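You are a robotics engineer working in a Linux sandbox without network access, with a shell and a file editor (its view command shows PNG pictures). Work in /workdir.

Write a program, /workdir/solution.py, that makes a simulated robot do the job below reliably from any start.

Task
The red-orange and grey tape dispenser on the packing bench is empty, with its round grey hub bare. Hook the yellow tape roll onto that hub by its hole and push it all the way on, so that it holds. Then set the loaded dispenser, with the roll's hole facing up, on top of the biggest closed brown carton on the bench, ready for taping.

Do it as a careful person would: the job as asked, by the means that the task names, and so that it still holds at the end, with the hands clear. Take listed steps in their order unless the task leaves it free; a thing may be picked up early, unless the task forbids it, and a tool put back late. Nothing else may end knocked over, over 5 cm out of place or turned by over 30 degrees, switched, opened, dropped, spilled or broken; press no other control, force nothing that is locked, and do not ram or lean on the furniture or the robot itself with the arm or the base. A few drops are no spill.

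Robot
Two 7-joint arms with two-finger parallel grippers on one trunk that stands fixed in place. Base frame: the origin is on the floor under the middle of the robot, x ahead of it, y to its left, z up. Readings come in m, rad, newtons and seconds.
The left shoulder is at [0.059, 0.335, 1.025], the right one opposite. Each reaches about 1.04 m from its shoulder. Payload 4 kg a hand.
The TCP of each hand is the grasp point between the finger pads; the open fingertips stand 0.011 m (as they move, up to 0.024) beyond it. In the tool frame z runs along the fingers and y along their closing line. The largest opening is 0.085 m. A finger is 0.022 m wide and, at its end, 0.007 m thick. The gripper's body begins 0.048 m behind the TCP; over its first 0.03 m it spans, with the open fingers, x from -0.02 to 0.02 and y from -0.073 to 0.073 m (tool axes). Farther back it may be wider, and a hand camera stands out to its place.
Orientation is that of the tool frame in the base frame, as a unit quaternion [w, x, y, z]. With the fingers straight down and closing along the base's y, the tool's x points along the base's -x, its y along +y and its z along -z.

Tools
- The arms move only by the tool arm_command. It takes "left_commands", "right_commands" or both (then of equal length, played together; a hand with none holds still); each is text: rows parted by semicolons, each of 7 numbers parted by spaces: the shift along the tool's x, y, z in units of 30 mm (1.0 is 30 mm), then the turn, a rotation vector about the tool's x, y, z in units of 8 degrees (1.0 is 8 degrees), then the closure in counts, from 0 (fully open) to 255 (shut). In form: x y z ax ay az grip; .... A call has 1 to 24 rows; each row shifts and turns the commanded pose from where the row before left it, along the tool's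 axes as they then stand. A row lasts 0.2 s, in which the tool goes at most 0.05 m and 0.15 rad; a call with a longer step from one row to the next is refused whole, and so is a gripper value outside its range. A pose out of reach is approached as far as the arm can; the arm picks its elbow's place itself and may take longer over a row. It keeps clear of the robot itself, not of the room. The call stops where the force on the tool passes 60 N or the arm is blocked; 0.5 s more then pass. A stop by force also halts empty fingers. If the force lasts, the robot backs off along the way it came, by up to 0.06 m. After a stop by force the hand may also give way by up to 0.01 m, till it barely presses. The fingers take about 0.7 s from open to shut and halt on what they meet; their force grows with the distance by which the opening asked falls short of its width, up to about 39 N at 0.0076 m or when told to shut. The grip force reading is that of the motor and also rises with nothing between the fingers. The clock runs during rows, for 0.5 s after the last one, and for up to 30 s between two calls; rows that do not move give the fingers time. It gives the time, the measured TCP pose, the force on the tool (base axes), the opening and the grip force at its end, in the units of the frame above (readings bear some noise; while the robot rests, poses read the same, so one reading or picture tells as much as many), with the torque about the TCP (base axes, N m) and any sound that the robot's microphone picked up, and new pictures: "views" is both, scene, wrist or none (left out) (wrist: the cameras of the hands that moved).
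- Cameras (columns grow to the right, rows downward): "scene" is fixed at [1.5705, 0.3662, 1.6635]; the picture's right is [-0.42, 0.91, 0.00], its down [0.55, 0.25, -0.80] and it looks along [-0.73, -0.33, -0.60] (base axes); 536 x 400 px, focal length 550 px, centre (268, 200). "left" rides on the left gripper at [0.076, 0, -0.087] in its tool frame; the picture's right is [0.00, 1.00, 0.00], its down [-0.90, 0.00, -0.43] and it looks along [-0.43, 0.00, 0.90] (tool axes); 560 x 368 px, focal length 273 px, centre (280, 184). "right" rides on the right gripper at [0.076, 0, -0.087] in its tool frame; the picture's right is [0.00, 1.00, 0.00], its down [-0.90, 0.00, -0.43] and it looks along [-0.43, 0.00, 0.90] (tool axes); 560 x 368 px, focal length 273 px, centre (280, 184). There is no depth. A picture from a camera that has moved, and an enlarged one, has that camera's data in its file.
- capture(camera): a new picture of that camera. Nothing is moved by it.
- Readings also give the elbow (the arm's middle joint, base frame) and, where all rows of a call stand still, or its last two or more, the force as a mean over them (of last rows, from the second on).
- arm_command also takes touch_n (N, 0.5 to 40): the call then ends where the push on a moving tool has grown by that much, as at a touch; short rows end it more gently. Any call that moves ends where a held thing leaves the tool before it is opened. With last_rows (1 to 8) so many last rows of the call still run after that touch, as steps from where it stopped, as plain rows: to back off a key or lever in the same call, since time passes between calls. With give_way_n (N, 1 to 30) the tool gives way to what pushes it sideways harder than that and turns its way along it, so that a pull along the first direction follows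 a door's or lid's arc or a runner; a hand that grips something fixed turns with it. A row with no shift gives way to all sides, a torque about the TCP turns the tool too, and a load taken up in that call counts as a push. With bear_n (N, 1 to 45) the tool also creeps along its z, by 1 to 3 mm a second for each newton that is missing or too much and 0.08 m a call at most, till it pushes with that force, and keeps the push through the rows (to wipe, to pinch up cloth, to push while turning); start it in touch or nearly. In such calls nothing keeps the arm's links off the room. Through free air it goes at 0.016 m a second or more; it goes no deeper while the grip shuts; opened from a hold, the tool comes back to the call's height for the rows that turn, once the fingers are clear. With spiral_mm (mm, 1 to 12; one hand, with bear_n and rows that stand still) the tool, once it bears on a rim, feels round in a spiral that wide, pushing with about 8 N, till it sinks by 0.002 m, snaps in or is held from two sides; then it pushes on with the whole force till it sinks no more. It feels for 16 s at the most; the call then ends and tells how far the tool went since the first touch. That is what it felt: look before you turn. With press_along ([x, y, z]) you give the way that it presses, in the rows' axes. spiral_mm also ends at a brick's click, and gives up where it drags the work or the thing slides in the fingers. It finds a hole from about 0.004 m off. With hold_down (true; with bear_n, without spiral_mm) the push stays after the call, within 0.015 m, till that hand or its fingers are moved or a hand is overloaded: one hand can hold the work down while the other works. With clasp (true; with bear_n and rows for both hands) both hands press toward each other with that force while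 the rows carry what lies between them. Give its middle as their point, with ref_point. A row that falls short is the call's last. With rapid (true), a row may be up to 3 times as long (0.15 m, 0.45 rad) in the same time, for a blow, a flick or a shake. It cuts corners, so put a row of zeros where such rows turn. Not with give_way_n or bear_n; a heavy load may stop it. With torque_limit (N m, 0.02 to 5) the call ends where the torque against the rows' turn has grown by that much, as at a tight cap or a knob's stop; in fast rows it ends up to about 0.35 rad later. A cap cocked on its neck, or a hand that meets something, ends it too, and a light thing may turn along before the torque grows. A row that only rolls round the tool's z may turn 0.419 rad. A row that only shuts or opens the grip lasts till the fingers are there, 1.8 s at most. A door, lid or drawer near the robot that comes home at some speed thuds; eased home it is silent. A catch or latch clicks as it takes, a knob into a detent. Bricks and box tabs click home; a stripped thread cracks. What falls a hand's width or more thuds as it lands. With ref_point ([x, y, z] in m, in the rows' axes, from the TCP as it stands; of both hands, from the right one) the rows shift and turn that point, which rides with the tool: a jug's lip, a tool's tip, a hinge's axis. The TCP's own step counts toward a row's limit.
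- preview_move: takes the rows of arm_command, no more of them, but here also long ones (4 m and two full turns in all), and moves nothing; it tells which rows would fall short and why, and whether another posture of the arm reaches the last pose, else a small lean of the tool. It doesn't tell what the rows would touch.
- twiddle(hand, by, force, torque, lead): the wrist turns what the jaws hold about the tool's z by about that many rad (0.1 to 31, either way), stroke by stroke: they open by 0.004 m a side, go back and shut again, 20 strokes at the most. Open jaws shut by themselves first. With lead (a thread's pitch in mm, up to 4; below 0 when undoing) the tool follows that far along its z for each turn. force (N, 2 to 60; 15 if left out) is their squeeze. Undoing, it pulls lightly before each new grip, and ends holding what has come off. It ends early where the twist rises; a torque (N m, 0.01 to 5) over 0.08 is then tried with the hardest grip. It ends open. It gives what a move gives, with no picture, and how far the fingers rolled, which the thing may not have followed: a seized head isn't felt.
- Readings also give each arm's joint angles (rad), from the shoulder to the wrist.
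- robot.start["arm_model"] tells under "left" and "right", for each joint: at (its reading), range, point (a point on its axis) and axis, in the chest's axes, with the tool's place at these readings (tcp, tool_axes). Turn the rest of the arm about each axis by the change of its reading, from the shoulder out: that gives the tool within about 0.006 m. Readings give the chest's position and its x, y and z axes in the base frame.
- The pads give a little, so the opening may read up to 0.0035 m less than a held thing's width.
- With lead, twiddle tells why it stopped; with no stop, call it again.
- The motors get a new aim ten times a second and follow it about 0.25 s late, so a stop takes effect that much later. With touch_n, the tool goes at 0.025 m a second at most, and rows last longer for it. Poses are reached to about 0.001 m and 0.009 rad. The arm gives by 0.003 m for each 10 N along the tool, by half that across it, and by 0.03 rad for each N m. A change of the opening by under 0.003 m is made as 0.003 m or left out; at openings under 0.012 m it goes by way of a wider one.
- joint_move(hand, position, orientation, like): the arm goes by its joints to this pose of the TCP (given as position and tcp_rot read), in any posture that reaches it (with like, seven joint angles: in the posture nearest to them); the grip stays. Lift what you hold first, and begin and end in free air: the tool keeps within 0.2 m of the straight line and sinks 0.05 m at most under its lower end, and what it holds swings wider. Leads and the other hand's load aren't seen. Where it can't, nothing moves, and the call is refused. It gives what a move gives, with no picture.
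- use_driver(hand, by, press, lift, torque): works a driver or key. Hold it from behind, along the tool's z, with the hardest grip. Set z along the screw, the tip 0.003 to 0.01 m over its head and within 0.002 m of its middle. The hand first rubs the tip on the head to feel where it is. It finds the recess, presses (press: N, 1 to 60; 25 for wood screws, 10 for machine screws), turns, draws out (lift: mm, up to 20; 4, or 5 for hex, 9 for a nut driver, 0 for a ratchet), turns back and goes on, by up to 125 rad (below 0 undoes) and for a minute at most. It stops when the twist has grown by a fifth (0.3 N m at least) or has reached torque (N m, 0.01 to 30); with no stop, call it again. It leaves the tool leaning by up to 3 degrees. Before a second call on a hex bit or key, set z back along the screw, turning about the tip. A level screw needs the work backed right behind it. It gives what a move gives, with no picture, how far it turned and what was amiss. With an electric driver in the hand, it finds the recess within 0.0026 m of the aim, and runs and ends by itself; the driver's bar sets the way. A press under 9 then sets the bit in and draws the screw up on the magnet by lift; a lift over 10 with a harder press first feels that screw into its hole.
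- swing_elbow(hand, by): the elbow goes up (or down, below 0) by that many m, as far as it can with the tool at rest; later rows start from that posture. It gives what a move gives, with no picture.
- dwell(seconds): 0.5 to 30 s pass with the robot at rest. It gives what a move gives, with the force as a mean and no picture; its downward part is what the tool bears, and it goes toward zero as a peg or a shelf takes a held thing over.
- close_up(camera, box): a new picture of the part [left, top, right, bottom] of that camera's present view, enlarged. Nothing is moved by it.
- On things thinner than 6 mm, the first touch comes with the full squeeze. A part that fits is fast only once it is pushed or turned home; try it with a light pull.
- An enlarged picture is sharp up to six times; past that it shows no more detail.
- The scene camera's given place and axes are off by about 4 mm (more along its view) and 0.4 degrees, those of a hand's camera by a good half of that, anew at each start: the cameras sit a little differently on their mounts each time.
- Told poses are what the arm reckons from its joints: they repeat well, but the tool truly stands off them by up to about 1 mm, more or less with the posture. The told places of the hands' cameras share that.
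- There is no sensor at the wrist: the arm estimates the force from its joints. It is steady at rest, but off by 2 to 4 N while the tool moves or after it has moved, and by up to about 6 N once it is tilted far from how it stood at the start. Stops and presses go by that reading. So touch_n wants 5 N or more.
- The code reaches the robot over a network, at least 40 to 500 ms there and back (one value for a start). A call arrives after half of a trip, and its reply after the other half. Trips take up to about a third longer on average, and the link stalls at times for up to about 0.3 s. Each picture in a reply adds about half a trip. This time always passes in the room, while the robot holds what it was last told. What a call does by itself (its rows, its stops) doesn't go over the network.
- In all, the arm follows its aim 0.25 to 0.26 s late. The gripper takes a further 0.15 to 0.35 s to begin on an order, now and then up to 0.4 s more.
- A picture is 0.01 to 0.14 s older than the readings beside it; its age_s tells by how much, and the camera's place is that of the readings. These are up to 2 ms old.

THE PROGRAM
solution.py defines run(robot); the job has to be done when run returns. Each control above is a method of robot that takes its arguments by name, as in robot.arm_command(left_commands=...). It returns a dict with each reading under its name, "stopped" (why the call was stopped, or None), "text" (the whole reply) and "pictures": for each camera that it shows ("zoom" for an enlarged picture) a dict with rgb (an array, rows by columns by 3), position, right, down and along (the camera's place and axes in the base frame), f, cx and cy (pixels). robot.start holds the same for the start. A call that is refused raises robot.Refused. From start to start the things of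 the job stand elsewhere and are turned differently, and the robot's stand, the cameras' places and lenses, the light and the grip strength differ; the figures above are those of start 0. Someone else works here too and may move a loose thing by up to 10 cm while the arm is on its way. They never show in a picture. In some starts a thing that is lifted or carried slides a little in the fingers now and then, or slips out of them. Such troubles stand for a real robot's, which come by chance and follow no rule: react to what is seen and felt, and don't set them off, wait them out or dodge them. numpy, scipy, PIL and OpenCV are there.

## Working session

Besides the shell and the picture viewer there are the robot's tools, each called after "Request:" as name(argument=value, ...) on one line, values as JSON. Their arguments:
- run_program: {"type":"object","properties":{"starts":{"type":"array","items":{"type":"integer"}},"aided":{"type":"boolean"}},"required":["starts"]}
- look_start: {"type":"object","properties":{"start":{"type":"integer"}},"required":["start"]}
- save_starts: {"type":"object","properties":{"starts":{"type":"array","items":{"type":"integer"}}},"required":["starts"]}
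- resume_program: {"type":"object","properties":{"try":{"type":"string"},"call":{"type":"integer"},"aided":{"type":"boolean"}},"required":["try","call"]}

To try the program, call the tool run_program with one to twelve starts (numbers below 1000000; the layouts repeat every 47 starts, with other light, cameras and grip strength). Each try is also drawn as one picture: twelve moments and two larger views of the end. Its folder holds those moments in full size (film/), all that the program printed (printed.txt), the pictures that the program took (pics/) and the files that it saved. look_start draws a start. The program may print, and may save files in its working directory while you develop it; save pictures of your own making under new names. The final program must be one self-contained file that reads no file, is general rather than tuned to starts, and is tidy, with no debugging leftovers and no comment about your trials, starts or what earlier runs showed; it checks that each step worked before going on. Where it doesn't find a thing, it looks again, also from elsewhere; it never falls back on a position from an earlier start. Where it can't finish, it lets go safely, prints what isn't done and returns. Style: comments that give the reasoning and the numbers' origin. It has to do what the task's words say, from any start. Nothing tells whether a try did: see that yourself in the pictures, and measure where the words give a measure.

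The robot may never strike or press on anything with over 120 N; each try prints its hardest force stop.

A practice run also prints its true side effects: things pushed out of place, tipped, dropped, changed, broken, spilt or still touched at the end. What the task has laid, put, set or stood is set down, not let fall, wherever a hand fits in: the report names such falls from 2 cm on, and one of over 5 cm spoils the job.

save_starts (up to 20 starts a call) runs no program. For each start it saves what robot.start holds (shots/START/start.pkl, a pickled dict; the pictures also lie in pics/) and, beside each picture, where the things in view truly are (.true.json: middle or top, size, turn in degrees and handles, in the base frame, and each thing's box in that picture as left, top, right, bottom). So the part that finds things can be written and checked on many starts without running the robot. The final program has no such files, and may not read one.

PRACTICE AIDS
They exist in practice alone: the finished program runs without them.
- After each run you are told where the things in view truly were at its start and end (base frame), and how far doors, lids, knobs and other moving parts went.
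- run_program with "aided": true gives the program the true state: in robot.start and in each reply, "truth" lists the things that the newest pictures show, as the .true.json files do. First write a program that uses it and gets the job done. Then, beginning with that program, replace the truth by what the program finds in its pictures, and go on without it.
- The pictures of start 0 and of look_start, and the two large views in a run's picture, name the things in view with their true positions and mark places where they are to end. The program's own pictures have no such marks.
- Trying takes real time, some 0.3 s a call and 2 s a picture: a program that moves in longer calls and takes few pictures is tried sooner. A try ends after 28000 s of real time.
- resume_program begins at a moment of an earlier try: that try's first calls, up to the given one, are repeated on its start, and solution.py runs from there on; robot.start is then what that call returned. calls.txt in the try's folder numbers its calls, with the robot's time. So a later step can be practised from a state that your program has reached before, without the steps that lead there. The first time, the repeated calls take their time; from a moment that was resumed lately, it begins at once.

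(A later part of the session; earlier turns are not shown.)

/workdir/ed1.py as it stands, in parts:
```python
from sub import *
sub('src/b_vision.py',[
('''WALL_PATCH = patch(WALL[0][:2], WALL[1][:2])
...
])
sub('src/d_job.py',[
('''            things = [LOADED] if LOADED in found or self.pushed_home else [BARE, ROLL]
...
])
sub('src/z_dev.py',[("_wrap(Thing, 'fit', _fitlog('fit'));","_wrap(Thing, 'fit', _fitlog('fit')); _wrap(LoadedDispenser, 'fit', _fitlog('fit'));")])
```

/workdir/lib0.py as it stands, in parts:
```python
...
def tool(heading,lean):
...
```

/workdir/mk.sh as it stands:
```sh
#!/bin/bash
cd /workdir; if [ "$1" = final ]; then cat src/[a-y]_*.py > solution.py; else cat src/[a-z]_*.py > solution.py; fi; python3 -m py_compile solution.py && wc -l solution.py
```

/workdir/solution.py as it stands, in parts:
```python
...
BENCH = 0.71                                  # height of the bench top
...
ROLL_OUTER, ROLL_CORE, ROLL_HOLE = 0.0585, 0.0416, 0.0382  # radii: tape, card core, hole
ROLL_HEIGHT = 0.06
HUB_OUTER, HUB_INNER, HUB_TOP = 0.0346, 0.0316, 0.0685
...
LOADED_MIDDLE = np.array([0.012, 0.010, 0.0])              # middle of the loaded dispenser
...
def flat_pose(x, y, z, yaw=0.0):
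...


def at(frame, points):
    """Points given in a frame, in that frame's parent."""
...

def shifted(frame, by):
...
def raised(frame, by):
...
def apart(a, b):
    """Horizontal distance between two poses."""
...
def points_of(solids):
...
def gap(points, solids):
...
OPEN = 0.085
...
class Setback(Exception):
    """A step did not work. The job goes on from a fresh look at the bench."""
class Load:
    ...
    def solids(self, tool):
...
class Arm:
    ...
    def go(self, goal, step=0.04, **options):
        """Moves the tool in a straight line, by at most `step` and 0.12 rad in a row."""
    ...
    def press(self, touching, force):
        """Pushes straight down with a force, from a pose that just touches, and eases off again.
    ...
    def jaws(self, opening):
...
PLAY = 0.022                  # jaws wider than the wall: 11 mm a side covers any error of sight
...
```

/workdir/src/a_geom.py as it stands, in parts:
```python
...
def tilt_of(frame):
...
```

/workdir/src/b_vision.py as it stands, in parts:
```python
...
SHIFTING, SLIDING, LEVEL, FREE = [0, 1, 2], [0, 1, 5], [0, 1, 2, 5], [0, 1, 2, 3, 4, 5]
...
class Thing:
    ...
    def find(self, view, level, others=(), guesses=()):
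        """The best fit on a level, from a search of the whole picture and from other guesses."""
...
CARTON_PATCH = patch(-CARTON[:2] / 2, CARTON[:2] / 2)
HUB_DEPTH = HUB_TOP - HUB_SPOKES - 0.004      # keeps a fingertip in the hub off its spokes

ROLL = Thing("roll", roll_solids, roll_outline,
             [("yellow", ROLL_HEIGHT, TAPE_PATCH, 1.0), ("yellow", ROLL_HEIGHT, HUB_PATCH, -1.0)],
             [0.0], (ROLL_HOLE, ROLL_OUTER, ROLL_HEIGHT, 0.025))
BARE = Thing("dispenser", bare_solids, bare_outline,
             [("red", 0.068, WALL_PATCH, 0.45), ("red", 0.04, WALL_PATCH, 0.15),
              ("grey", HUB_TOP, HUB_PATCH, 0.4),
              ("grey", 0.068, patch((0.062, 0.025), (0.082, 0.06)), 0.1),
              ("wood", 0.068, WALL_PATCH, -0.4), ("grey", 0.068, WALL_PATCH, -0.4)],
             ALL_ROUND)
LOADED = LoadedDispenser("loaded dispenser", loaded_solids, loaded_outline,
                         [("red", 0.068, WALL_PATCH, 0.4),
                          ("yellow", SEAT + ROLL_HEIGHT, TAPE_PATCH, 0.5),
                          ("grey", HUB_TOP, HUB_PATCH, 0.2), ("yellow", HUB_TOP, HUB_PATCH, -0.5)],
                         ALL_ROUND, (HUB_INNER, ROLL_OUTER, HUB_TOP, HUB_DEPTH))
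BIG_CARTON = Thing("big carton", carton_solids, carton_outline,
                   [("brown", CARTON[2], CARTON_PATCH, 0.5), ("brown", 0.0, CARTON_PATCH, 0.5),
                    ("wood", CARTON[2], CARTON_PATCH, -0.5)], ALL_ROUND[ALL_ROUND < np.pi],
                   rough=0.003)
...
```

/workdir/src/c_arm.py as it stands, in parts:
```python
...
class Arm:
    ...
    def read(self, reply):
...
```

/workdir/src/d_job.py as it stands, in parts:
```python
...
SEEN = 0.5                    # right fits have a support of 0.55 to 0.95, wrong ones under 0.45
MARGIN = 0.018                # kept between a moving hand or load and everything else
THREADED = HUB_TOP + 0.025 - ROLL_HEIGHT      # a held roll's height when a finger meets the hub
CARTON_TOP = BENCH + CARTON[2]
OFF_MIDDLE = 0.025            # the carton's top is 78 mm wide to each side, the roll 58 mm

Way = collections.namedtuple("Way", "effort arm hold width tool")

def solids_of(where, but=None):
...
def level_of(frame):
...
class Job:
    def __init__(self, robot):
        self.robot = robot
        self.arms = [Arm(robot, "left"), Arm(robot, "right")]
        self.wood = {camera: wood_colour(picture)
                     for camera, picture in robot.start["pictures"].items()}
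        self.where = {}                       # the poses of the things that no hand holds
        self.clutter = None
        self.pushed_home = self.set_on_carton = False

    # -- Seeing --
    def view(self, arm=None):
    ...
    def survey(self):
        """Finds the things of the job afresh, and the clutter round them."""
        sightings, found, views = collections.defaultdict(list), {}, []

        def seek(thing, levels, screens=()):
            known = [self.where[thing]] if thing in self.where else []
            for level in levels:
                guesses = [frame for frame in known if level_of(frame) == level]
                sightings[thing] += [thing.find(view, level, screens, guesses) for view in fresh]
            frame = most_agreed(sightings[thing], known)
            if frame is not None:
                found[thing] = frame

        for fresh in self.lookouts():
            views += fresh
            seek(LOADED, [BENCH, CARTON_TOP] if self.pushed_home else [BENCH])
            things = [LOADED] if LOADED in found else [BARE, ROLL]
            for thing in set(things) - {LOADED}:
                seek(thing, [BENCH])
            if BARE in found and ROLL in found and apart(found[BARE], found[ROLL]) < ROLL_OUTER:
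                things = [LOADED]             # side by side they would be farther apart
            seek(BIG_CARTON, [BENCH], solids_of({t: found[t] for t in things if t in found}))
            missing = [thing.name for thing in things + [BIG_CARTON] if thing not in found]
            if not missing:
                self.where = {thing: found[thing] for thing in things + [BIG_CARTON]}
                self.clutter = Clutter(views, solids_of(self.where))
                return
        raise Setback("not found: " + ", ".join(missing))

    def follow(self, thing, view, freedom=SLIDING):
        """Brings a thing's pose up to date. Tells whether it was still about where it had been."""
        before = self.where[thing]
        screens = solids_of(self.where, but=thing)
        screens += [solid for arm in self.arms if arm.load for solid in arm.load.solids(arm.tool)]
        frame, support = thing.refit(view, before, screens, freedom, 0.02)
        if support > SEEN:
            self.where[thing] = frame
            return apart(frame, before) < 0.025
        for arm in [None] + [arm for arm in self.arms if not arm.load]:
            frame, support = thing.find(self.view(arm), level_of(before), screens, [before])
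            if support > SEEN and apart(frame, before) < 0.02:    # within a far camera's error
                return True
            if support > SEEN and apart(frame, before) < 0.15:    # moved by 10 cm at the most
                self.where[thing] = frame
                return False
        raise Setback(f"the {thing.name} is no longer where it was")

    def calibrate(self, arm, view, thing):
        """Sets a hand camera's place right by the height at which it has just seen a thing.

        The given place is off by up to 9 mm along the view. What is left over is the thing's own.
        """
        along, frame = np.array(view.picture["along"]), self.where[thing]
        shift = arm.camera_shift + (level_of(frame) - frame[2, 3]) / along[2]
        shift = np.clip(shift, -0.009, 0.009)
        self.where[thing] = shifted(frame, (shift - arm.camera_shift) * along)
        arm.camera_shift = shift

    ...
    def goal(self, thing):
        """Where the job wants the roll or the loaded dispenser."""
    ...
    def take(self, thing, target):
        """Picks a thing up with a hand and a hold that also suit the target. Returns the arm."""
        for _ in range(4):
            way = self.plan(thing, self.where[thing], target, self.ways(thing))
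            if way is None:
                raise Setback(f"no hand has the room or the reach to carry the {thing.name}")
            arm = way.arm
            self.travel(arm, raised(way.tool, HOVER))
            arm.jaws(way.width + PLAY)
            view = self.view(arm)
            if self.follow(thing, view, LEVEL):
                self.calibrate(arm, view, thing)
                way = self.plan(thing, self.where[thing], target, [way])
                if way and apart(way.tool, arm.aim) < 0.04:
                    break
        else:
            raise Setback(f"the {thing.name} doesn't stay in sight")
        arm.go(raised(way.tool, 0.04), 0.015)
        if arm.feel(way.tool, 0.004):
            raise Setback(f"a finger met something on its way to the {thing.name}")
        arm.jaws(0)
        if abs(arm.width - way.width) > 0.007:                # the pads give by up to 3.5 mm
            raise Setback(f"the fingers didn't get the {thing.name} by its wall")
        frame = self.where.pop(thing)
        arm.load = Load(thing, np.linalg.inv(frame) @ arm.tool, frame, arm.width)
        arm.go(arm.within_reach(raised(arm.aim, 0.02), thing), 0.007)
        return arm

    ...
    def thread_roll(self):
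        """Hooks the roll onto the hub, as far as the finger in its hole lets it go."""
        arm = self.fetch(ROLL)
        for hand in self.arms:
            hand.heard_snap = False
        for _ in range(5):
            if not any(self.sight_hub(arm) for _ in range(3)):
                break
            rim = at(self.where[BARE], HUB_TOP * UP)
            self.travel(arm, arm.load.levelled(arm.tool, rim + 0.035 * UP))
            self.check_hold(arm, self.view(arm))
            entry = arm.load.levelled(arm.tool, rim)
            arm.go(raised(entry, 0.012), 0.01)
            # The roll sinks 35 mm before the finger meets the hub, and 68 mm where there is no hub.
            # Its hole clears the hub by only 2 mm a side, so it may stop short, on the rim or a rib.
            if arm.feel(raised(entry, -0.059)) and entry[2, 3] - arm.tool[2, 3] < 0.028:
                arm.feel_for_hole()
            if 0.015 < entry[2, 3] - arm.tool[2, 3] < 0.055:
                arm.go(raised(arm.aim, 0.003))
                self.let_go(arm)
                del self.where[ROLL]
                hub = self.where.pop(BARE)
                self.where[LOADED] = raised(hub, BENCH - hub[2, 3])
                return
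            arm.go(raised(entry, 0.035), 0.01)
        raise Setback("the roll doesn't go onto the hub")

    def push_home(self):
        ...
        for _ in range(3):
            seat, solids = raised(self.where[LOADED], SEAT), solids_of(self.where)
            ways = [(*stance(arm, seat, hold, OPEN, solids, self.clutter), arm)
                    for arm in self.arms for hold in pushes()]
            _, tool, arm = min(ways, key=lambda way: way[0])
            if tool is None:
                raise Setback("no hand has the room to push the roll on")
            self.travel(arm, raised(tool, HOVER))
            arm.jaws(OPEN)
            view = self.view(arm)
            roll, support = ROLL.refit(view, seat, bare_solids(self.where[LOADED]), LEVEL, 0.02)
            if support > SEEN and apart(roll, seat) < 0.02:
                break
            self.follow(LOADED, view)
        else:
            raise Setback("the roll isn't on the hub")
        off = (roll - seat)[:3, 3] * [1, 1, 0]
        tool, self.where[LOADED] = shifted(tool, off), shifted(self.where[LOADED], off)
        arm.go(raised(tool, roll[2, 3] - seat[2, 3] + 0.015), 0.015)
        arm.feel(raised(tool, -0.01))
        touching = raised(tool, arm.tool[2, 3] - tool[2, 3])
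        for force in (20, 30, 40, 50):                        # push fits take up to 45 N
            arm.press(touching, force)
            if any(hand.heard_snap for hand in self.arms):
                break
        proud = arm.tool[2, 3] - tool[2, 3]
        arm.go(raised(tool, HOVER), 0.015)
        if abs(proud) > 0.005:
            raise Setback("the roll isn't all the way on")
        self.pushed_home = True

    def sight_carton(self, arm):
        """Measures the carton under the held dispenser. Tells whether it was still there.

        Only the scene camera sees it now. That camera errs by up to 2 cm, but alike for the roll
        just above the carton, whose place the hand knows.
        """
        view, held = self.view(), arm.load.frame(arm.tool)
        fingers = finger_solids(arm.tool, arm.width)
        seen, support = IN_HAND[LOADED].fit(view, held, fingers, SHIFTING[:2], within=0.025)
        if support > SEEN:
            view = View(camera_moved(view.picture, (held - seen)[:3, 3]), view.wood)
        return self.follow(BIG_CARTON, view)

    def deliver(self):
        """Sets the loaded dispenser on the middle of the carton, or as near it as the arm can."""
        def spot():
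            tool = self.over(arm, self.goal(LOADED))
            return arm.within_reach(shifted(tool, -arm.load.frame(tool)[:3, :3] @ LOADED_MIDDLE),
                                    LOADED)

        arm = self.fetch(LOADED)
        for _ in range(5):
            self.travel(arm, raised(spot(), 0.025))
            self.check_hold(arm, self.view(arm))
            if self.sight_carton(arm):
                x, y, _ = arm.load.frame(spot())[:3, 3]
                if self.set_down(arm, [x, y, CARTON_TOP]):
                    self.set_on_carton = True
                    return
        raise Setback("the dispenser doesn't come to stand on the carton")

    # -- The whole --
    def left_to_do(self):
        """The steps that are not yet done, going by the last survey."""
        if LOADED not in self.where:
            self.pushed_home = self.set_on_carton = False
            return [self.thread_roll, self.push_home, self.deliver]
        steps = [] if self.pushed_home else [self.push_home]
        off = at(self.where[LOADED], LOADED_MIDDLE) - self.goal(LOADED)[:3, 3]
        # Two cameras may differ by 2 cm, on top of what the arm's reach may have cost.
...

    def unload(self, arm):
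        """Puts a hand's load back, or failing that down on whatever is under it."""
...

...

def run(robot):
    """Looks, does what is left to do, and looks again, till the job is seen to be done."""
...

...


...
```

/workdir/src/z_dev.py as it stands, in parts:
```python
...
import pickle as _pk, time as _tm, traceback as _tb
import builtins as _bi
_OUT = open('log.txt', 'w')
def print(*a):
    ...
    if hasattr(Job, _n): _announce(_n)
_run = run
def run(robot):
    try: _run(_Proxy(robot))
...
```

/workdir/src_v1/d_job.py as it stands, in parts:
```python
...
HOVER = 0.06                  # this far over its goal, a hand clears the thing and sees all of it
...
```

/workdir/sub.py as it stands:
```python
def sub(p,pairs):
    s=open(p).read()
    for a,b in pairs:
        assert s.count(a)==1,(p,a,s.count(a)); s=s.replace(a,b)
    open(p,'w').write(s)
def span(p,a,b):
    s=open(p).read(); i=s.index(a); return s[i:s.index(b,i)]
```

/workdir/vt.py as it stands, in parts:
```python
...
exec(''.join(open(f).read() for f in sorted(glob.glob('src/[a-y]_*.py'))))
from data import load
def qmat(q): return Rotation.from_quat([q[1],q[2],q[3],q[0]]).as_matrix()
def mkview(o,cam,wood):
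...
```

```bash
cd /workdir; python3 dg.py 033
```

```text
033_start140 STtlPDtdlS hubs 1 snap 1 push [20, 30, 40, 40] tilt 0.9 F9.2  []
033_start141 STtlPDtdlS hubs 1 snap 1 push [20] tilt 4.5 F4.4 hub[51]0.61 []
033_start142 STtlPDtdlS hubs 1 snap 1 push [20, 30, 40] tilt 1.4 F4.5 hub[53]0.63 []
033_start143 STtlPDtdlS hubs 1 snap 1 push [20] tilt 0.3 F6.5  []
033_start144 STtlPDtdlS hubs 1 snap 1 push [20, 30, 40] tilt 0.9 F6.3  []
033_start145 STtlPDtdlS hubs 1 snap 1 push [20] tilt 0.7 F3.7 carton[49]0.56 []
033_start146 STtlPDtdlS hubs 1 snap 1 push [20] tilt 4.2 F6.3  []
033_start147 STtlPDtdlS hubs 1 snap 1 push [20] tilt 0.4 F6.3 dispenser[19]0.63 []
033_start148 STtlPDtdlS hubs 1 snap 1 push [20, 30, 40] tilt 0.8 F5.5  []
033_start149 STtlPDtdlS hubs 1 snap 1 push [20] tilt 3.6 F5.7  []
033_start150 STtlPDtdlS hubs 1 snap 1 push [20, 30, 40] tilt 1.2 F7.4 hub[53]0.59 []
033_start151 STtlPDtdlS hubs 1 snap 1 push [20, 30, 40] tilt 0.3 F5.9  []
```

```bash
cd /workdir; sed -n '/== push_home/,/== deliver/p' runs/033_start140/log.txt | sed -e 's/ q\[.*//' | cut -c1-260; grep -c . runs/033_start140/calls.txt; sed -n '36,44p' runs/033_start140/calls.txt | cut -c1-200
```

```text
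== push_home
[28] t63.0 left arm_c r2  p[0.7452, 0.0496, 0.8469] F[-0.5, 0.6, -1.0] w0.0451
[29] t64.5 left arm_c r1  p[0.7447, 0.0489, 0.8471] F[-0.4, 0.0, -1.1] w0.0851
[31] capture left roll=[0.738, 0.054, 0.745]/-106.0/0 dispenser=[0.735, 0.033, 0.749]/-154.0/0 carton=[0.77, -0.203, 0.775]/-161.0/0
      fit [31] roll q0.99 [0.7405 0.0537 0.7148] yaw -154 tilt 0.0 err [ 2.5 -0.3 -0.2]
[32] t67.5 left arm_c r3  p[0.7448, 0.0516, 0.8052] F[-2.1, 0.4, -0.1] w0.0851
[33] t70.2 left arm_c r10 {'touch_n': 7.0} p[0.7457, 0.051, 0.7894] F[-0.8, 1.1, -0.8] w0.0851
      ! stopped in row 10 (left hand): the force on the tool changed by as much as was asked; the commanded pose now lies on the row's line, as far along as the tool got
[34] t71.0 left arm_c r1  p[0.7449, 0.0512, 0.7926] F[-0.5, 1.2, -1.1] w0.0851
[35] t73.9 left arm_c r24 {'touch_n': 20} p[0.7435, 0.0525, 0.7896] F[-0.8, 1.3, 0.2] w0.0851
      ! stopped in row 11 (left hand): the force on the tool changed by as much as was asked; the commanded pose now lies on the row's line, as far along as the tool got
[36] t74.8 left arm_c r1  p[0.7467, 0.0516, 0.7915] F[-0.6, 0.3, -1.4] w0.0851
[37] t78.3 left arm_c r24 {'touch_n': 30} p[0.7449, 0.0512, 0.7896] F[-1.7, 1.2, 0.2] w0.0851
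      ! stopped in row 14 (left hand): the force on the tool changed by as much as was asked; the commanded pose now lies on the row's line, as far along as the tool got
[38] t79.2 left arm_c r1  p[0.7463, 0.0515, 0.7913] F[-1.3, 0.5, -0.2] w0.0851
[39] t83.5 left arm_c r24 {'touch_n': 40} p[0.7458, 0.0519, 0.7896] F[-1.0, 2.0, 3.4] w0.0851
      ! stopped in row 18 (left hand): the force on the tool changed by as much as was asked; the commanded pose now lies on the row's line, as far along as the tool got
[40] t85.1 left arm_c r1  p[0.7455, 0.0507, 0.7926] F[2.2, 1.4, -0.9] w0.0851
[41] t86.6 left arm_c r4  p[0.7446, 0.0513, 0.7893] F[-0.1, 0.8, 9.2] w0.0857
[42] t90.8 left arm_c r24 {'touch_n': 40} p[0.7451, 0.0519, 0.7885] F[-2.8, 2.2, 1.5] w0.0851
      ! heard: snap
      ! stopped in row 17 (left hand): the force on the tool changed by as much as was asked; the commanded pose now lies on the row's line, as far along as the tool got
[43] t93.0 left arm_c r4  p[0.7444, 0.0518, 0.8453] F[-1.6, 1.0, 0.1] w0.0851
== deliver
68
36 74.8 s arm_command
37 78.3 s arm_command
38 79.2 s arm_command
39 83.5 s arm_command
40 85.1 s arm_command
41 86.6 s arm_command
42 90.8 s arm_command
43 93.0 s arm_command
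44 96.9 s arm_command
```

```bash
cd /workdir; cat > u4.py <<'EOF'
import re,glob,sys,numpy as np
n=0
for d in sorted(sum([glob.glob(f'runs/{a}*') for a in sys.argv[1:]],[])):
    try: L=open(d+'/log.txt').read().split('\n')
    except: continue
    n+=1; last={}; step=''; ev=[]
    for l in L:
        if l.startswith('== '): step+=l[3]
        for k,p in re.findall(r'(roll|dispenser|carton)=\[(.*?)\]',l):
            p=np.array(eval(p)); z0={'roll':0.74,'dispenser':0.749,'carton':0.775}[k]
            if k in last and abs(p[2]-z0)<0.0015 and abs(last[k][2]-z0)<0.0015 and np.linalg.norm(p-last[k])>0.012: ev.append((k,step,l.split()[0],round(float(np.linalg.norm(p-last[k])),3)))
            last[k]=p
    if ev: print(d,ev)
print(n)
EOF
python3 u4.py 01 02 03
```

```text
runs/012_start26 [('dispenser', 'stt', '[8]', 0.068)]
runs/016_start30 [('dispenser', 'sttlpdt', '[35]', 0.013)]
runs/016_start41 [('dispenser', 'sttlpdt', '[44]', 0.015)]
runs/016_start44 [('dispenser', 'sttlpdmt', '[35]', 0.015)]
runs/025_start73 [('dispenser', 'stt', '[11]', 0.088)]
runs/030_start72 [('roll', 'sttsss', '[22]', 0.047)]
runs/030_start76 [('dispenser', 'sttsss', '[22]', 0.022), ('roll', 'sttsssp', '[29]', 0.156)]
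runs/030_start79 [('roll', 'sttsss', '[21]', 0.106)]
runs/030_start80 [('dispenser', 'sttsss', '[24]', 0.029)]
runs/032_start85 [('dispenser', 'sttlpdtsss', '[52]', 0.128)]
runs/032_start86 [('dispenser', 'sttlpdtsss', '[51]', 0.065)]
70
```

```bash
cd /workdir; cp -r src src_v2; cat > ed2.py <<'EOF'
from sub import *
P='src/d_job.py'
s=open(P).read()
sub(P,[
('''THREADED = HUB_TOP + 0.025 - ROLL_HEIGHT      # a held roll's height when a finger meets the hub
''','''THREADED = HUB_TOP + ROLL_DEPTH - ROLL_HEIGHT # a held roll's height when a finger meets the hub
'''),
('''OFF_MIDDLE = 0.025            # the carton's top is 78 mm wide to each side, the roll 58 mm
''','''OFF_MIDDLE = 0.025            # the carton's top is 78 mm wide to each side, the roll 58 mm
ROUNDS = 8                    # of looking and working; the job needs two where nothing goes wrong
'''),
('''        self.pushed_home = self.set_on_carton = False

    # -- Seeing --''','''        self.steps = {self.thread_roll: "hook the roll onto the hub",
                      self.push_home: "push the roll all the way on",
                      self.deliver: "set the loaded dispenser on the big carton"}
        self.done = set()

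    # -- Seeing --'''),
('''[BENCH, CARTON_TOP] if self.pushed_home else [BENCH])''','''[BENCH, CARTON_TOP] if self.push_home in self.done else [BENCH])'''),
('''        """Brings a thing's pose up to date. Tells whether it was still about where it had been."""
''','''        """Brings a thing's pose up to date. Tells whether it was still about where it had been.

        If the given view doesn't show it there, the scene camera and the free hands look for it.
        """
'''),
('''    def calibrate(self, arm, view, thing):''','''    def glance(self):
        """Notes whatever the scene camera shows to have been moved, so that no hand runs into it."""
        view = self.view()
        for thing, before in self.where.items():
            screens = solids_of(self.where, but=thing)
            frame, support = thing.find(view, level_of(before), screens, [before])
            if support > SEEN and FAR_ERROR < apart(frame, before) < MOVED:
                self.where[thing] = frame

    def calibrate(self, arm, view, thing):'''),
('''            return apart(frame, before) < 0.025
''','''            return apart(frame, before) < FAR_ERROR
'''),
('''            if support > SEEN and apart(frame, before) < 0.02:    # within a far camera's error
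                return True
            if support > SEEN and apart(frame, before) < 0.15:    # moved by 10 cm at the most
''','''            if support > SEEN and apart(frame, before) < FAR_ERROR:
                return True
            if support > SEEN and apart(frame, before) < MOVED:
'''),
('''MARGIN = 0.018 ''','''FAR_ERROR = 0.025             # 4 mm and 0.4 degrees at a slant, over the scene camera's 1.3 m
MOVED = 0.15                  # someone else moves a thing by 10 cm at most; two cameras' errors more
MARGIN = 0.018 '''),
('''            arm.jaws(way.width + PLAY)
            view = self.view(arm)
            if self.follow(thing, view, LEVEL):''','''            arm.jaws(way.width + PLAY)
            self.glance()
            view = self.view(arm)
            if self.follow(thing, view, LEVEL):'''),
(span(P,'''        for force in (20, 30, 40, 50):''','''    def sight_carton'''),
'''        for force in (20, 30, 40, 50, 55):                    # a push fit takes up to 45 N
            arm.press(touching, force)
            snapped = any(hand.heard_snap for hand in self.arms)
            if snapped:
                break
        proud = arm.tool[2, 3] - tool[2, 3]
        arm.go(raised(tool, HOVER), 0.015)
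        if abs(proud) > 0.005:
            raise Setback("the roll isn't all the way on")
        if not snapped:
            print("No snap was heard, but the roll lies at its seat and goes no farther.")

'''),
('''                    self.set_on_carton = True
''',''),
(s[s.index('    def left_to_do'):s.index('    def unload')],
'''    def review(self):
        """Surveys the bench and strikes from the steps done those that turn out not to be."""
        self.survey()
        if LOADED not in self.where:
            self.done.clear()
            return
        self.done.add(self.thread_roll)
        off = at(self.where[LOADED], LOADED_MIDDLE) - self.goal(LOADED)[:3, 3]
        if np.linalg.norm(off) > OFF_MIDDLE + FAR_ERROR + 0.005:
            self.done.discard(self.deliver)

    def left_to_do(self):
        return [step for step in self.steps if step not in self.done]

    def work(self):
        for step in self.left_to_do():
            step()
            self.done.add(step)

'''),
(s[s.index('def run(robot):'):],
'''    def attempt(self, action, *arguments, tries=1):
        """Tells whether an action worked within so many tries, and prints what went wrong."""
        for _ in range(tries):
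            try:
                action(*arguments)
                return True
            except (Setback, self.robot.Refused) as setback:
                print("Setback:", setback)
        return False


def run(robot):
    """Looks, does what is left to do, and looks again, till the job is seen to be done."""
    job = Job(robot)
    for arm in job.arms:
        job.attempt(arm.unfold)
    for rounds_left in reversed(range(ROUNDS)):
        seen = job.attempt(job.review, tries=2)
        go_on = seen and rounds_left and job.left_to_do()
        if go_on:
            job.attempt(job.work)
        for arm in job.arms:
            job.attempt(job.stand_back, arm, tries=3)
        if not go_on:
            break
    if job.left_to_do():
        print("Not done:", "; ".join(job.steps[step] for step in job.left_to_do()))
    elif not seen:
        print("Not confirmed: the loaded dispenser was set down, but isn't seen on the big carton.")
    else:
        print("Done: the loaded dispenser stands on the big carton.")
'''),
('''        arm.jaws(OPEN)


    def attempt''','''        arm.jaws(OPEN)

    def attempt'''),
])
sub('src/b_vision.py',[
('''HUB_DEPTH = HUB_TOP''','''ROLL_DEPTH = 0.025                            # a firm hold that leaves 35 mm of the hole for the hub
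HUB_DEPTH = HUB_TOP'''),
('(ROLL_HOLE, ROLL_OUTER, ROLL_HEIGHT, 0.025))','(ROLL_HOLE, ROLL_OUTER, ROLL_HEIGHT, ROLL_DEPTH))'),
])
EOF
python3 ed2.py; ./mk.sh; awk 'length>100{print FILENAME": "FNR": "length}' src/[a-y]*.py; python3 -m pyflakes solution.py 2>&1 | head
```

```text
1347 solution.py
src/b_vision.py: 318: 101
src/d_job.py: 4: 101
src/d_job.py: 129: 101
src/d_job.py: 344: 101
python3.13: No module named pyflakes
```

```bash
cd /workdir; cat > ed3.py <<'EOF'
from sub import *
sub('src/b_vision.py',[("# a firm hold that leaves 35 mm of the hole for the hub","# a firm hold; leaves 35 mm of the hole for the hub")])
sub('src/d_job.py',[
("# someone else moves a thing by 10 cm at most; two cameras' errors more","# the 10 cm that a thing may be moved, and two cameras' errors"),
('"""Notes whatever the scene camera shows to have been moved, so that no hand runs into it."""','"""Notes what the scene camera shows to have been moved, so that no hand runs into it."""'),
("THREADED = HUB_TOP + ROLL_DEPTH - ROLL_HEIGHT # a held roll's height when a finger meets the hub","THREADED = HUB_TOP + ROLL_DEPTH - ROLL_HEIGHT     # a held roll's height as a finger meets the hub"),
("# Its hole clears the hub by only 2 mm a side, so it may stop short, on the rim or a rib.","# Its hole clears the hub by just 2 mm a side, so it may stop short on the rim or a rib."),
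])
sub('src/z_dev.py',[("_run = run\n","""_SHIFT = False
_survey = Job.survey
def _sv(job):
    _survey(job)
    if _SHIFT and not _S.get('shifted'):
        _S['shifted'] = True; rng = np.random.default_rng(int(job.robot.start['pictures']['scene']['rgb'].sum()))
        t = [ROLL, BIG_CARTON, BARE][_SHIFT[0] % 3 if len(_SHIFT) == 1 else rng.integers(2)]
        for _ in range(100):
            a = rng.uniform(0, 7); f = shifted(job.where[t], rng.uniform(0.05, 0.1) * np.array([np.cos(a), np.sin(a), 0])) @ flat_pose(0, 0, 0, rng.uniform(-.4, .4))
            if gap(points_of(t.solids(f)), solids_of(job.where, but=t) + [job.clutter]) > 0.01: break
        print('Setback (dev shift)', t.name, np.round((f - job.where[t])[:2, 3], 3)); job.where[t] = f
Job.survey = _sv
_run = run
""")])
EOF
python3 ed3.py; ./mk.sh; awk 'length>100{print FILENAME": "FNR": "length}' src/[a-y]*.py; sed -i "s/^_SHIFT = False/_SHIFT = [0,1]/" solution.py
```

```text
1359 solution.py
```

Request:
run_program(starts=[87,89,90,92,152,153], aided=true)

```text
start 87: the program ran to its end; ended at 149 s after 68 calls; force stops 0; side effects: none; picture: runs/034_start87/film.png
truly, at the start (base frame, m): dispenser hub middle [0.606, -0.09, 0.743], turned to -0.0 degrees (shut 0.0, open 360.0); tape dispenser middle [0.603, -0.069, 0.749], turned 40.0 degrees; big carton middle [0.802, -0.331, 0.775], turned 171.0 degrees; wide tape roll middle [0.67, 0.23, 0.74], turned -90.0 degrees
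truly, at the end (base frame, m): dispenser hub middle [0.793, -0.346, 0.873], turned to 13.7 degrees (shut 0.0, open 360.0); tape dispenser middle [0.8, -0.325, 0.879], turned 14.0 degrees; big carton middle [0.802, -0.331, 0.775], turned 171.0 degrees; wide tape roll middle [0.793, -0.346, 0.873], turned -138.0 degrees; packing carton front flap middle [0.87, 0.415, 0.87], turned to 6.0 degrees (shut -90.0, open 60.0); packing carton right flap middle [0.93, 0.33, 0.866], turned to 5.0 degrees (shut -90.0, open 60.0); packing carton left flap middle [0.93, 0.5, 0.866], turned to 7.0 degrees (shut -90.0, open 60.0)
truly, parts that move: dispenser hub turns from 0 (shut) to 360 (open) degrees: -0 at the start, -0 to 14.9 on the way, 13.7 at the end; packing carton front flap turns from -90 (shut) to 60 (open) degrees: 6 at the start, 6 to 6 on the way, 6 at the end; packing carton right flap turns from -90 (shut) to 60 (open) degrees: 5 at the start, 5 to 5 on the way, 5 at the end; packing carton left flap turns from -90 (shut) to 60 (open) degrees: 7 at the start, 7 to 7 on the way, 7 at the end; packing carton back flap turns from -90 (shut) to 60 (open) degrees: 4 at the start, 4 to 4 on the way, 4 at the end; parcel scale tare button slides from 0 (shut) to 2 (open) mm: -0 at the start, -0 to -0 on the way, -0 at the end
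Setback (dev shift) roll [0.078 0.042]
Done: the loaded dispenser stands on the big carton.

start 89: the program ran to its end; ended at 126 s after 62 calls; force stops 0; side effects: none; picture: runs/034_start89/film.png
truly, at the start (base frame, m): dispenser hub middle [0.859, 0.179, 0.743], turned to -0.0 degrees (shut 0.0, open 360.0); tape dispenser middle [0.872, 0.196, 0.749], turned -4.0 degrees; big carton middle [0.883, -0.171, 0.775], turned 50.0 degrees; wide tape roll middle [0.72, 0.33, 0.74], turned -90.0 degrees
truly, at the end (base frame, m): dispenser hub middle [0.872, -0.169, 0.873], turned to 1.8 degrees (shut 0.0, open 360.0); tape dispenser middle [0.892, -0.161, 0.879], turned -36.0 degrees; big carton middle [0.883, -0.171, 0.775], turned 50.0 degrees; wide tape roll middle [0.872, -0.169, 0.873], turned -131.0 degrees; packing carton front flap middle [0.92, 0.515, 0.87], turned to 6.0 degrees (shut -90.0, open 60.0)
truly, parts that move: dispenser hub turns from 0 (shut) to 360 (open) degrees: -0 at the start, -2.8 to 2.3 on the way, 1.8 at the end; packing carton front flap turns from -90 (shut) to 60 (open) degrees: 6 at the start, 6 to 6 on the way, 6 at the end; packing carton right flap turns from -90 (shut) to 60 (open) degrees: 5 at the start, 5 to 5 on the way, 5 at the end; packing carton back flap turns from -90 (shut) to 60 (open) degrees: 4 at the start, 4 to 4 on the way, 4 at the end; packing carton left flap turns from -90 (shut) to 60 (open) degrees: 7 at the start, 7 to 7 on the way, 7 at the end; sheet end turns from -120 (shut) to 120 (open) degrees: 0 at the start, 0 to 0 on the way, 0 at the end
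Setback (dev shift) big carton [-0.018 -0.091]
Done: the loaded dispenser stands on the big carton.

start 90: the program ran to its end; ended at 123 s after 67 calls; force stops 0; side effects: none; picture: runs/034_start90/film.png
truly, at the start (base frame, m): dispenser hub middle [0.797, -0.054, 0.743], turned to -0.0 degrees (shut 0.0, open 360.0); tape dispenser middle [0.817, -0.047, 0.749], turned -38.0 degrees; big carton middle [0.686, -0.257, 0.775], turned -14.0 degrees; wide tape roll middle [0.72, 0.28, 0.74], turned -90.0 degrees
truly, at the end (base frame, m): dispenser hub middle [0.671, -0.249, 0.873], turned to 9.4 degrees (shut 0.0, open 360.0); tape dispenser middle [0.693, -0.25, 0.879], turned -60.0 degrees; big carton middle [0.686, -0.257, 0.775], turned -14.0 degrees; wide tape roll middle [0.671, -0.249, 0.873], turned -128.0 degrees; packing carton front flap middle [0.92, 0.465, 0.87], turned to 6.0 degrees (shut -90.0, open 60.0)
truly, parts that move: dispenser hub turns from 0 (shut) to 360 (open) degrees: -0 at the start, -0 to 9.4 on the way, 9.4 at the end; packing carton front flap turns from -90 (shut) to 60 (open) degrees: 6 at the start, 6 to 6 on the way, 6 at the end; packing carton right flap turns from -90 (shut) to 60 (open) degrees: 5 at the start, 5 to 5 on the way, 5 at the end; packing carton left flap turns from -90 (shut) to 60 (open) degrees: 7 at the start, 7 to 7 on the way, 7 at the end; packing carton back flap turns from -90 (shut) to 60 (open) degrees: 4 at the start, 4 to 4 on the way, 4 at the end
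Setback (dev shift) big carton [0.078 0.031]
Done: the loaded dispenser stands on the big carton.

start 92: the program ran to its end; ended at 114 s after 63 calls; force stops 0; side effects: none; picture: runs/034_start92/film.png
truly, at the start (base frame, m): dispenser hub middle [0.703, 0.031, 0.743], turned to -0.0 degrees (shut 0.0, open 360.0); tape dispenser middle [0.719, 0.017, 0.749], turned -97.0 degrees; big carton middle [0.927, -0.239, 0.775], turned 117.0 degrees; wide tape roll middle [0.72, 0.23, 0.74], turned -90.0 degrees
truly, at the end (base frame, m): dispenser hub middle [0.924, -0.224, 0.873], turned to 1.5 degrees (shut 0.0, open 360.0); tape dispenser middle [0.936, -0.242, 0.879], turned -115.0 degrees; big carton middle [0.927, -0.239, 0.775], turned 117.0 degrees; packing carton front flap middle [0.92, 0.415, 0.87], turned to 6.0 degrees (shut -90.0, open 60.0); wide tape roll middle [0.924, -0.224, 0.873], turned -124.0 degrees
truly, parts that move: dispenser hub turns from 0 (shut) to 360 (open) degrees: -0 at the start, -0 to 1.8 on the way, 1.5 at the end; packing carton front flap turns from -90 (shut) to 60 (open) degrees: 6 at the start, 6 to 6 on the way, 6 at the end; packing carton right flap turns from -90 (shut) to 60 (open) degrees: 5 at the start, 5 to 5 on the way, 5 at the end; packing carton left flap turns from -90 (shut) to 60 (open) degrees: 7 at the start, 7 to 7 on the way, 7 at the end; packing carton back flap turns from -90 (shut) to 60 (open) degrees: 4 at the start, 4 to 4 on the way, 4 at the end; parcel scale tare button slides from 0 (shut) to 2 (open) mm: -0 at the start, -0 to -0 on the way, -0 at the end; sheet end turns from -120 (shut) to 120 (open) degrees: 0 at the start, 0 to 0 on the way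, 0 at the end; sheet end turns from -120 (shut) to 120 (open) degrees: 0 at the start, 0 to 0 on the way, 0 at the end
Setback (dev shift) big carton [0.084 0.034]
Done: the loaded dispenser stands on the big carton.

start 152: the program ran to its end; ended at 129 s after 63 calls; force stops 0; side effects: none; picture: runs/034_start152/film.png
truly, at the start (base frame, m): dispenser hub middle [0.84, 0.101, 0.743], turned to -0.0 degrees (shut 0.0, open 360.0); tape dispenser middle [0.82, 0.107, 0.749], turned 105.0 degrees; big carton middle [0.809, -0.133, 0.775], turned 28.0 degrees; wide tape roll middle [0.72, 0.33, 0.74], turned -90.0 degrees
truly, at the end (base frame, m): dispenser hub middle [0.823, -0.142, 0.873], turned to 1.5 degrees (shut 0.0, open 360.0); tape dispenser middle [0.804, -0.132, 0.879], turned 97.0 degrees; big carton middle [0.809, -0.133, 0.775], turned 28.0 degrees; wide tape roll middle [0.823, -0.142, 0.873], turned -112.0 degrees; packing carton front flap middle [0.92, 0.515, 0.87], turned to 6.0 degrees (shut -90.0, open 60.0)
truly, parts that move: dispenser hub turns from 0 (shut) to 360 (open) degrees: -0 at the start, -3.5 to 2.2 on the way, 1.5 at the end; packing carton front flap turns from -90 (shut) to 60 (open) degrees: 6 at the start, 6 to 6 on the way, 6 at the end; packing carton right flap turns from -90 (shut) to 60 (open) degrees: 5 at the start, 5 to 5 on the way, 5 at the end; packing carton left flap turns from -90 (shut) to 60 (open) degrees: 7 at the start, 7 to 7 on the way, 7 at the end; packing carton back flap turns from -90 (shut) to 60 (open) degrees: 4 at the start, 4 to 4 on the way, 4 at the end; sheet end turns from -120 (shut) to 120 (open) degrees: 0 at the start, 0 to 0 on the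 way, 0 at the end
Setback (dev shift) big carton [0.058 0.017]
Done: the loaded dispenser stands on the big carton.

start 153: the program ran to its end; ended at 115 s after 66 calls; force stops 0; side effects: none; picture: runs/034_start153/film.png
truly, at the start (base frame, m): dispenser hub middle [0.591, -0.084, 0.743], turned to -0.0 degrees (shut 0.0, open 360.0); tape dispenser middle [0.598, -0.064, 0.749], turned 13.0 degrees; big carton middle [0.907, -0.255, 0.775], turned 134.0 degrees
truly, at the end (base frame, m): dispenser hub middle [0.895, -0.26, 0.873], turned to 6.1 degrees (shut 0.0, open 360.0); tape dispenser middle [0.912, -0.247, 0.879], turned -20.0 degrees; big carton middle [0.907, -0.255, 0.775], turned 134.0 degrees; packing carton front flap middle [0.87, 0.465, 0.87], turned to 6.0 degrees (shut -90.0, open 60.0); wide tape roll middle [0.895, -0.26, 0.873], turned -148.0 degrees; packing carton right flap middle [0.93, 0.38, 0.866], turned to 5.0 degrees (shut -90.0, open 60.0)
truly, parts that move: dispenser hub turns from 0 (shut) to 360 (open) degrees: -0 at the start, -2.1 to 6.3 on the way, 6.1 at the end; packing carton front flap turns from -90 (shut) to 60 (open) degrees: 6 at the start, 6 to 6 on the way, 6 at the end; packing carton right flap turns from -90 (shut) to 60 (open) degrees: 5 at the start, 5 to 5 on the way, 5 at the end; packing carton back flap turns from -90 (shut) to 60 (open) degrees: 4 at the start, 4 to 4 on the way, 4 at the end; packing carton left flap turns from -90 (shut) to 60 (open) degrees: 7 at the start, 7 to 7 on the way, 7 at the end; sheet end turns from -120 (shut) to 120 (open) degrees: 0 at the start, 0 to 0 on the way, 0 at the end; sheet end turns from -120 (shut) to 120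 (open) degrees: 0 at the start, 0 to 0 on the way, 0 at the end; sheet end turns from -120 (shut) to 120 (open) degrees: 0 at the start, 0 to 0 on the way, 0 at the end
Setback (dev shift) roll [-0.099  0.013]
Done: the loaded dispenser stands on the big carton.
```

```bash
cd /workdir; python3 dg.py 034
```

```text
034_start152 STtlPDtdlS hubs 1 snap 1 push [20] tilt 1.2 F7.5  ['Setback (dev shift) big carton [0.058 0.017]']
034_start153 STtlPDtdlS hubs 1 snap 1 push [20] tilt 2.6 F3.6  ['Setback (dev shift) roll [-0.099  0.013]']
034_start87 STtlPDtdlS hubs 1 snap 1 push [20] tilt 0.7 F3.5  ['Setback (dev shift) roll [0.078 0.042]']
034_start89 STtlPDtdlS hubs 1 snap 1 push [20] tilt 0.6 F5.5  ['Setback (dev shift) big carton [-0.018 -0.091]']
034_start90 STtlPDtdlS hubs 1 snap 1 push [20, 30, 40] tilt 0.7 F4.7  ['Setback (dev shift) big carton [0.078 0.031]']
034_start92 STtlPDtdlS hubs 1 snap 1 push [20] tilt 0.2 F4.7  ['Setback (dev shift) big carton [0.084 0.034]']
```

```bash
cd /workdir; for d in runs/034_*; do awk '/== take/{t=1} /== (set_down|let_go|survey)/{t=0} t&&/find/' $d/log.txt | sed -e 's/  */ /g' -e 's/yaw.*err/err/' -e 's/\[[ 0-9.-]* [ 0-9.-]*\] err/err/' | tr '\n' ';'; echo; done
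```

```text
 find [10] dispenser q0.86 err [ 0.9 -0.4 0. ]; find [10] roll q0.71 err [-0.2 -0.6 0. ]; find [10] big carton q0.88 err [ 0.8 -3.1 -0. ]; find [41] big carton q0.89 err [ 0.9 -3.1 -0. ]; find [41] loaded dispenser q0.49 err [-0.6 -0.9 0. ];
 find [10] dispenser q0.66 err [-3.3 4.1 0. ]; find [10] roll q0.86 err [-5.6 5.6 0. ]; find [10] big carton q0.87 err [-3.3 5.8 -0. ]; find [14] dispenser q0.67 err [-2.7 3.8 0. ]; find [14] roll q0.84 err [-6.6 5. 0. ]; find [14] big carton q0.89 err [-3.4 5.7 -0. ]; find [44] big carton q0.91 err [-3.4 5.7 -0. ]; find [44] loaded dispenser q0.66 err [-7.3 4.7 0. ];
 find [10] dispenser q0.78 err [4.4 1.8 0. ]; find [10] roll q0.90 err [4.9 5.7 0. ]; find [10] big carton q0.82 err [ 3. 2. -0.]; find [14] dispenser q0.80 err [4.6 2. 0. ]; find [14] roll q0.84 err [1. 4.9 0. ]; find [14] big carton q0.81 err [ 2.9 1.9 -0. ]; find [45] big carton q0.80 err [ 2.5 2. -0. ]; find [45] loaded dispenser q0.65 err [-2. 5.1 0. ];
 find [10] dispenser q0.74 err [-1.4 -6.6 0. ]; find [10] roll q0.79 err [-2.6 -6.8 0. ]; find [10] big carton q0.93 err [ 1. -7. -0.]; find [40] big carton q0.92 err [ 1.1 -6.9 -0. ]; find [40] loaded dispenser q0.76 err [-3.1 -7. 0. ];
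 find [10] dispenser q0.71 err [-5.5 0.1 0. ]; find [10] roll q0.72 err [-7. -0.3 0. ]; find [10] big carton q0.90 err [-4.4 0.7 -0. ]; find [45] big carton q0.69 err [-5. 0.7 -0. ]; find [45] loaded dispenser q0.64 err [-7.9 -2.4 0. ];
 find [10] dispenser q0.69 err [4.1 7.3 0. ]; find [10] roll q0.50 err [4.2 4.3 0. ]; find [10] big carton q0.92 err [ 4.5 6.1 -0. ]; find [40] big carton q0.93 err [ 4.5 6.2 -0. ]; find [40] loaded dispenser q0.55 err [1.8 3. 0. ];
```

View /workdir/runs/034_start152/film.png

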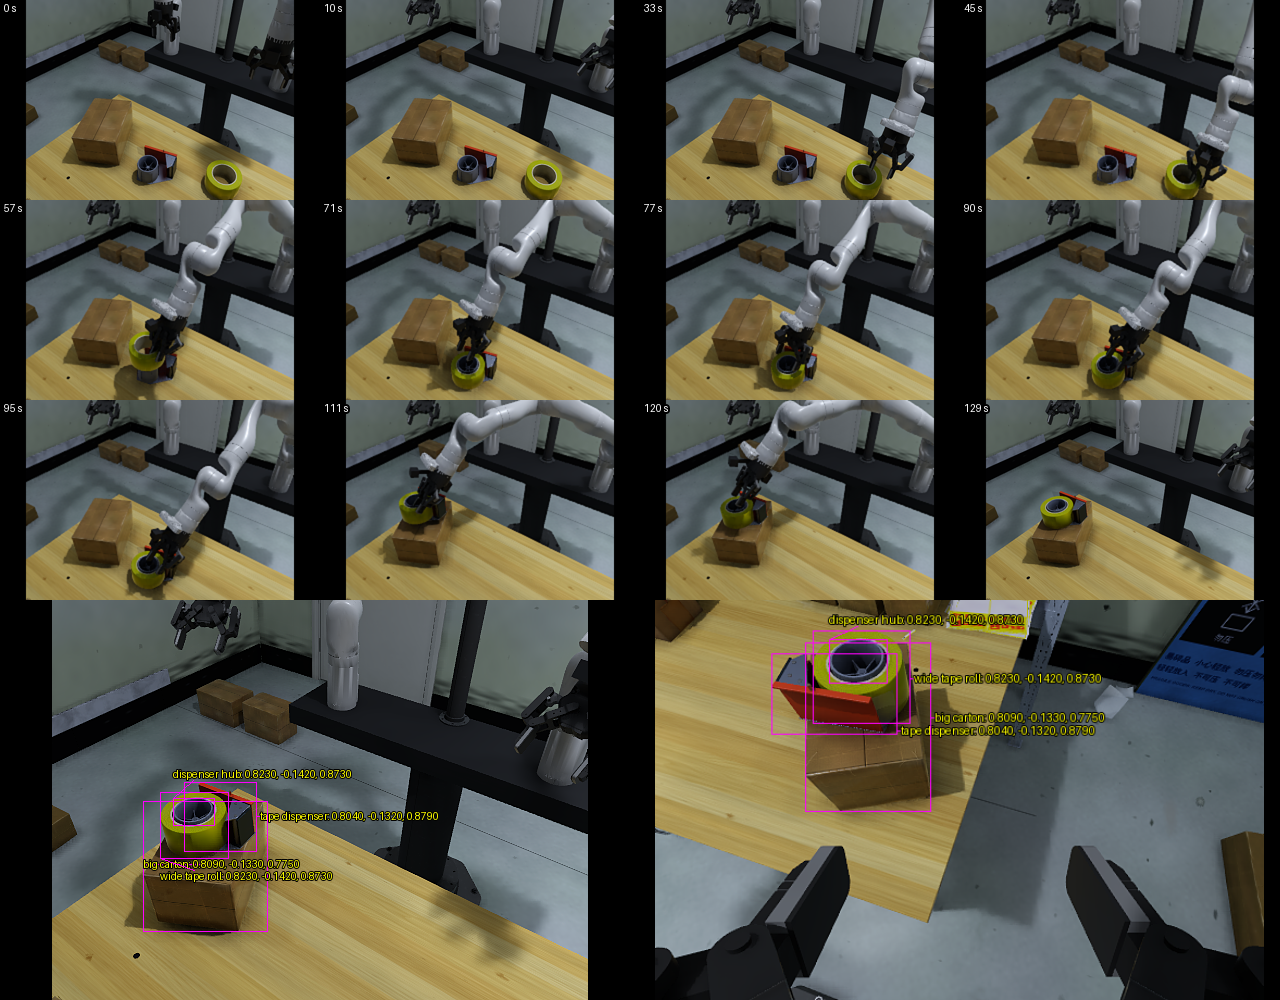

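```bash
cd /workdir; ./mk.sh final; cat > lint.py <<'EOF'
import ast,re,collections
s=open('solution.py').read(); t=ast.parse(s)
defs=set()
for n in ast.walk(t):
    if isinstance(n,(ast.FunctionDef,ast.ClassDef)): defs.add(n.name)
    if isinstance(n,ast.Name) and isinstance(n.ctx,ast.Store): defs.add(n.id)
    if isinstance(n,ast.Attribute) and isinstance(n.ctx,ast.Store): defs.add(n.attr)
use=collections.Counter()
for n in ast.walk(t):
    if isinstance(n,ast.Name) and isinstance(n.ctx,ast.Load): use[n.id]+=1
    if isinstance(n,ast.Attribute) and isinstance(n.ctx,ast.Load): use[n.attr]+=1
print('unused',sorted(d for d in defs if not use[d]))
for f in ast.walk(t):
    if isinstance(f,ast.FunctionDef):
        loads={n.id for n in ast.walk(f) if isinstance(n,ast.Name) and isinstance(n.ctx,ast.Load)}
        st={n.id for n in ast.walk(f) if isinstance(n,ast.Name) and isinstance(n.ctx,ast.Store)}|{a.arg for a in f.args.args}
        u=st-loads-{'_','self'}
        if u: print(f.name,u)
print('long',[i+1 for i,l in enumerate(s.split('\n')) if len(l)>100], 'trail',[i+1 for i,l in enumerate(s.split('\n')) if l!=l.rstrip()])
print('triple blank', s.count('\n\n\n\n'))
EOF
python3 lint.py; grep -n "tilt_of" solution.py
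```

```text
1264 solution.py
unused ['_', '__init__', 'run', 'score', 'tilt_of']
search {'score'}
long [] trail []
triple blank 0
73:def tilt_of(frame):
```

```bash
cd /workdir; python3 - <<'EOF'
from sub import *
t='''def tilt_of(frame):
    return np.arccos(np.clip(frame[2, 2], -1, 1))


'''
sub('src/a_geom.py',[(t,'')])
sub('src/z_dev.py',[('import builtins as _bi\n','import builtins as _bi\n'+t.rstrip()+'\n')])
sub('vt.py',[('from data import load\n','from data import load\n'+t.rstrip()+'\n')])
EOF
./mk.sh final; python3 lint.py
```

```text
1260 solution.py
unused ['_', '__init__', 'run', 'score']
search {'score'}
long [] trail []
triple blank 0
```

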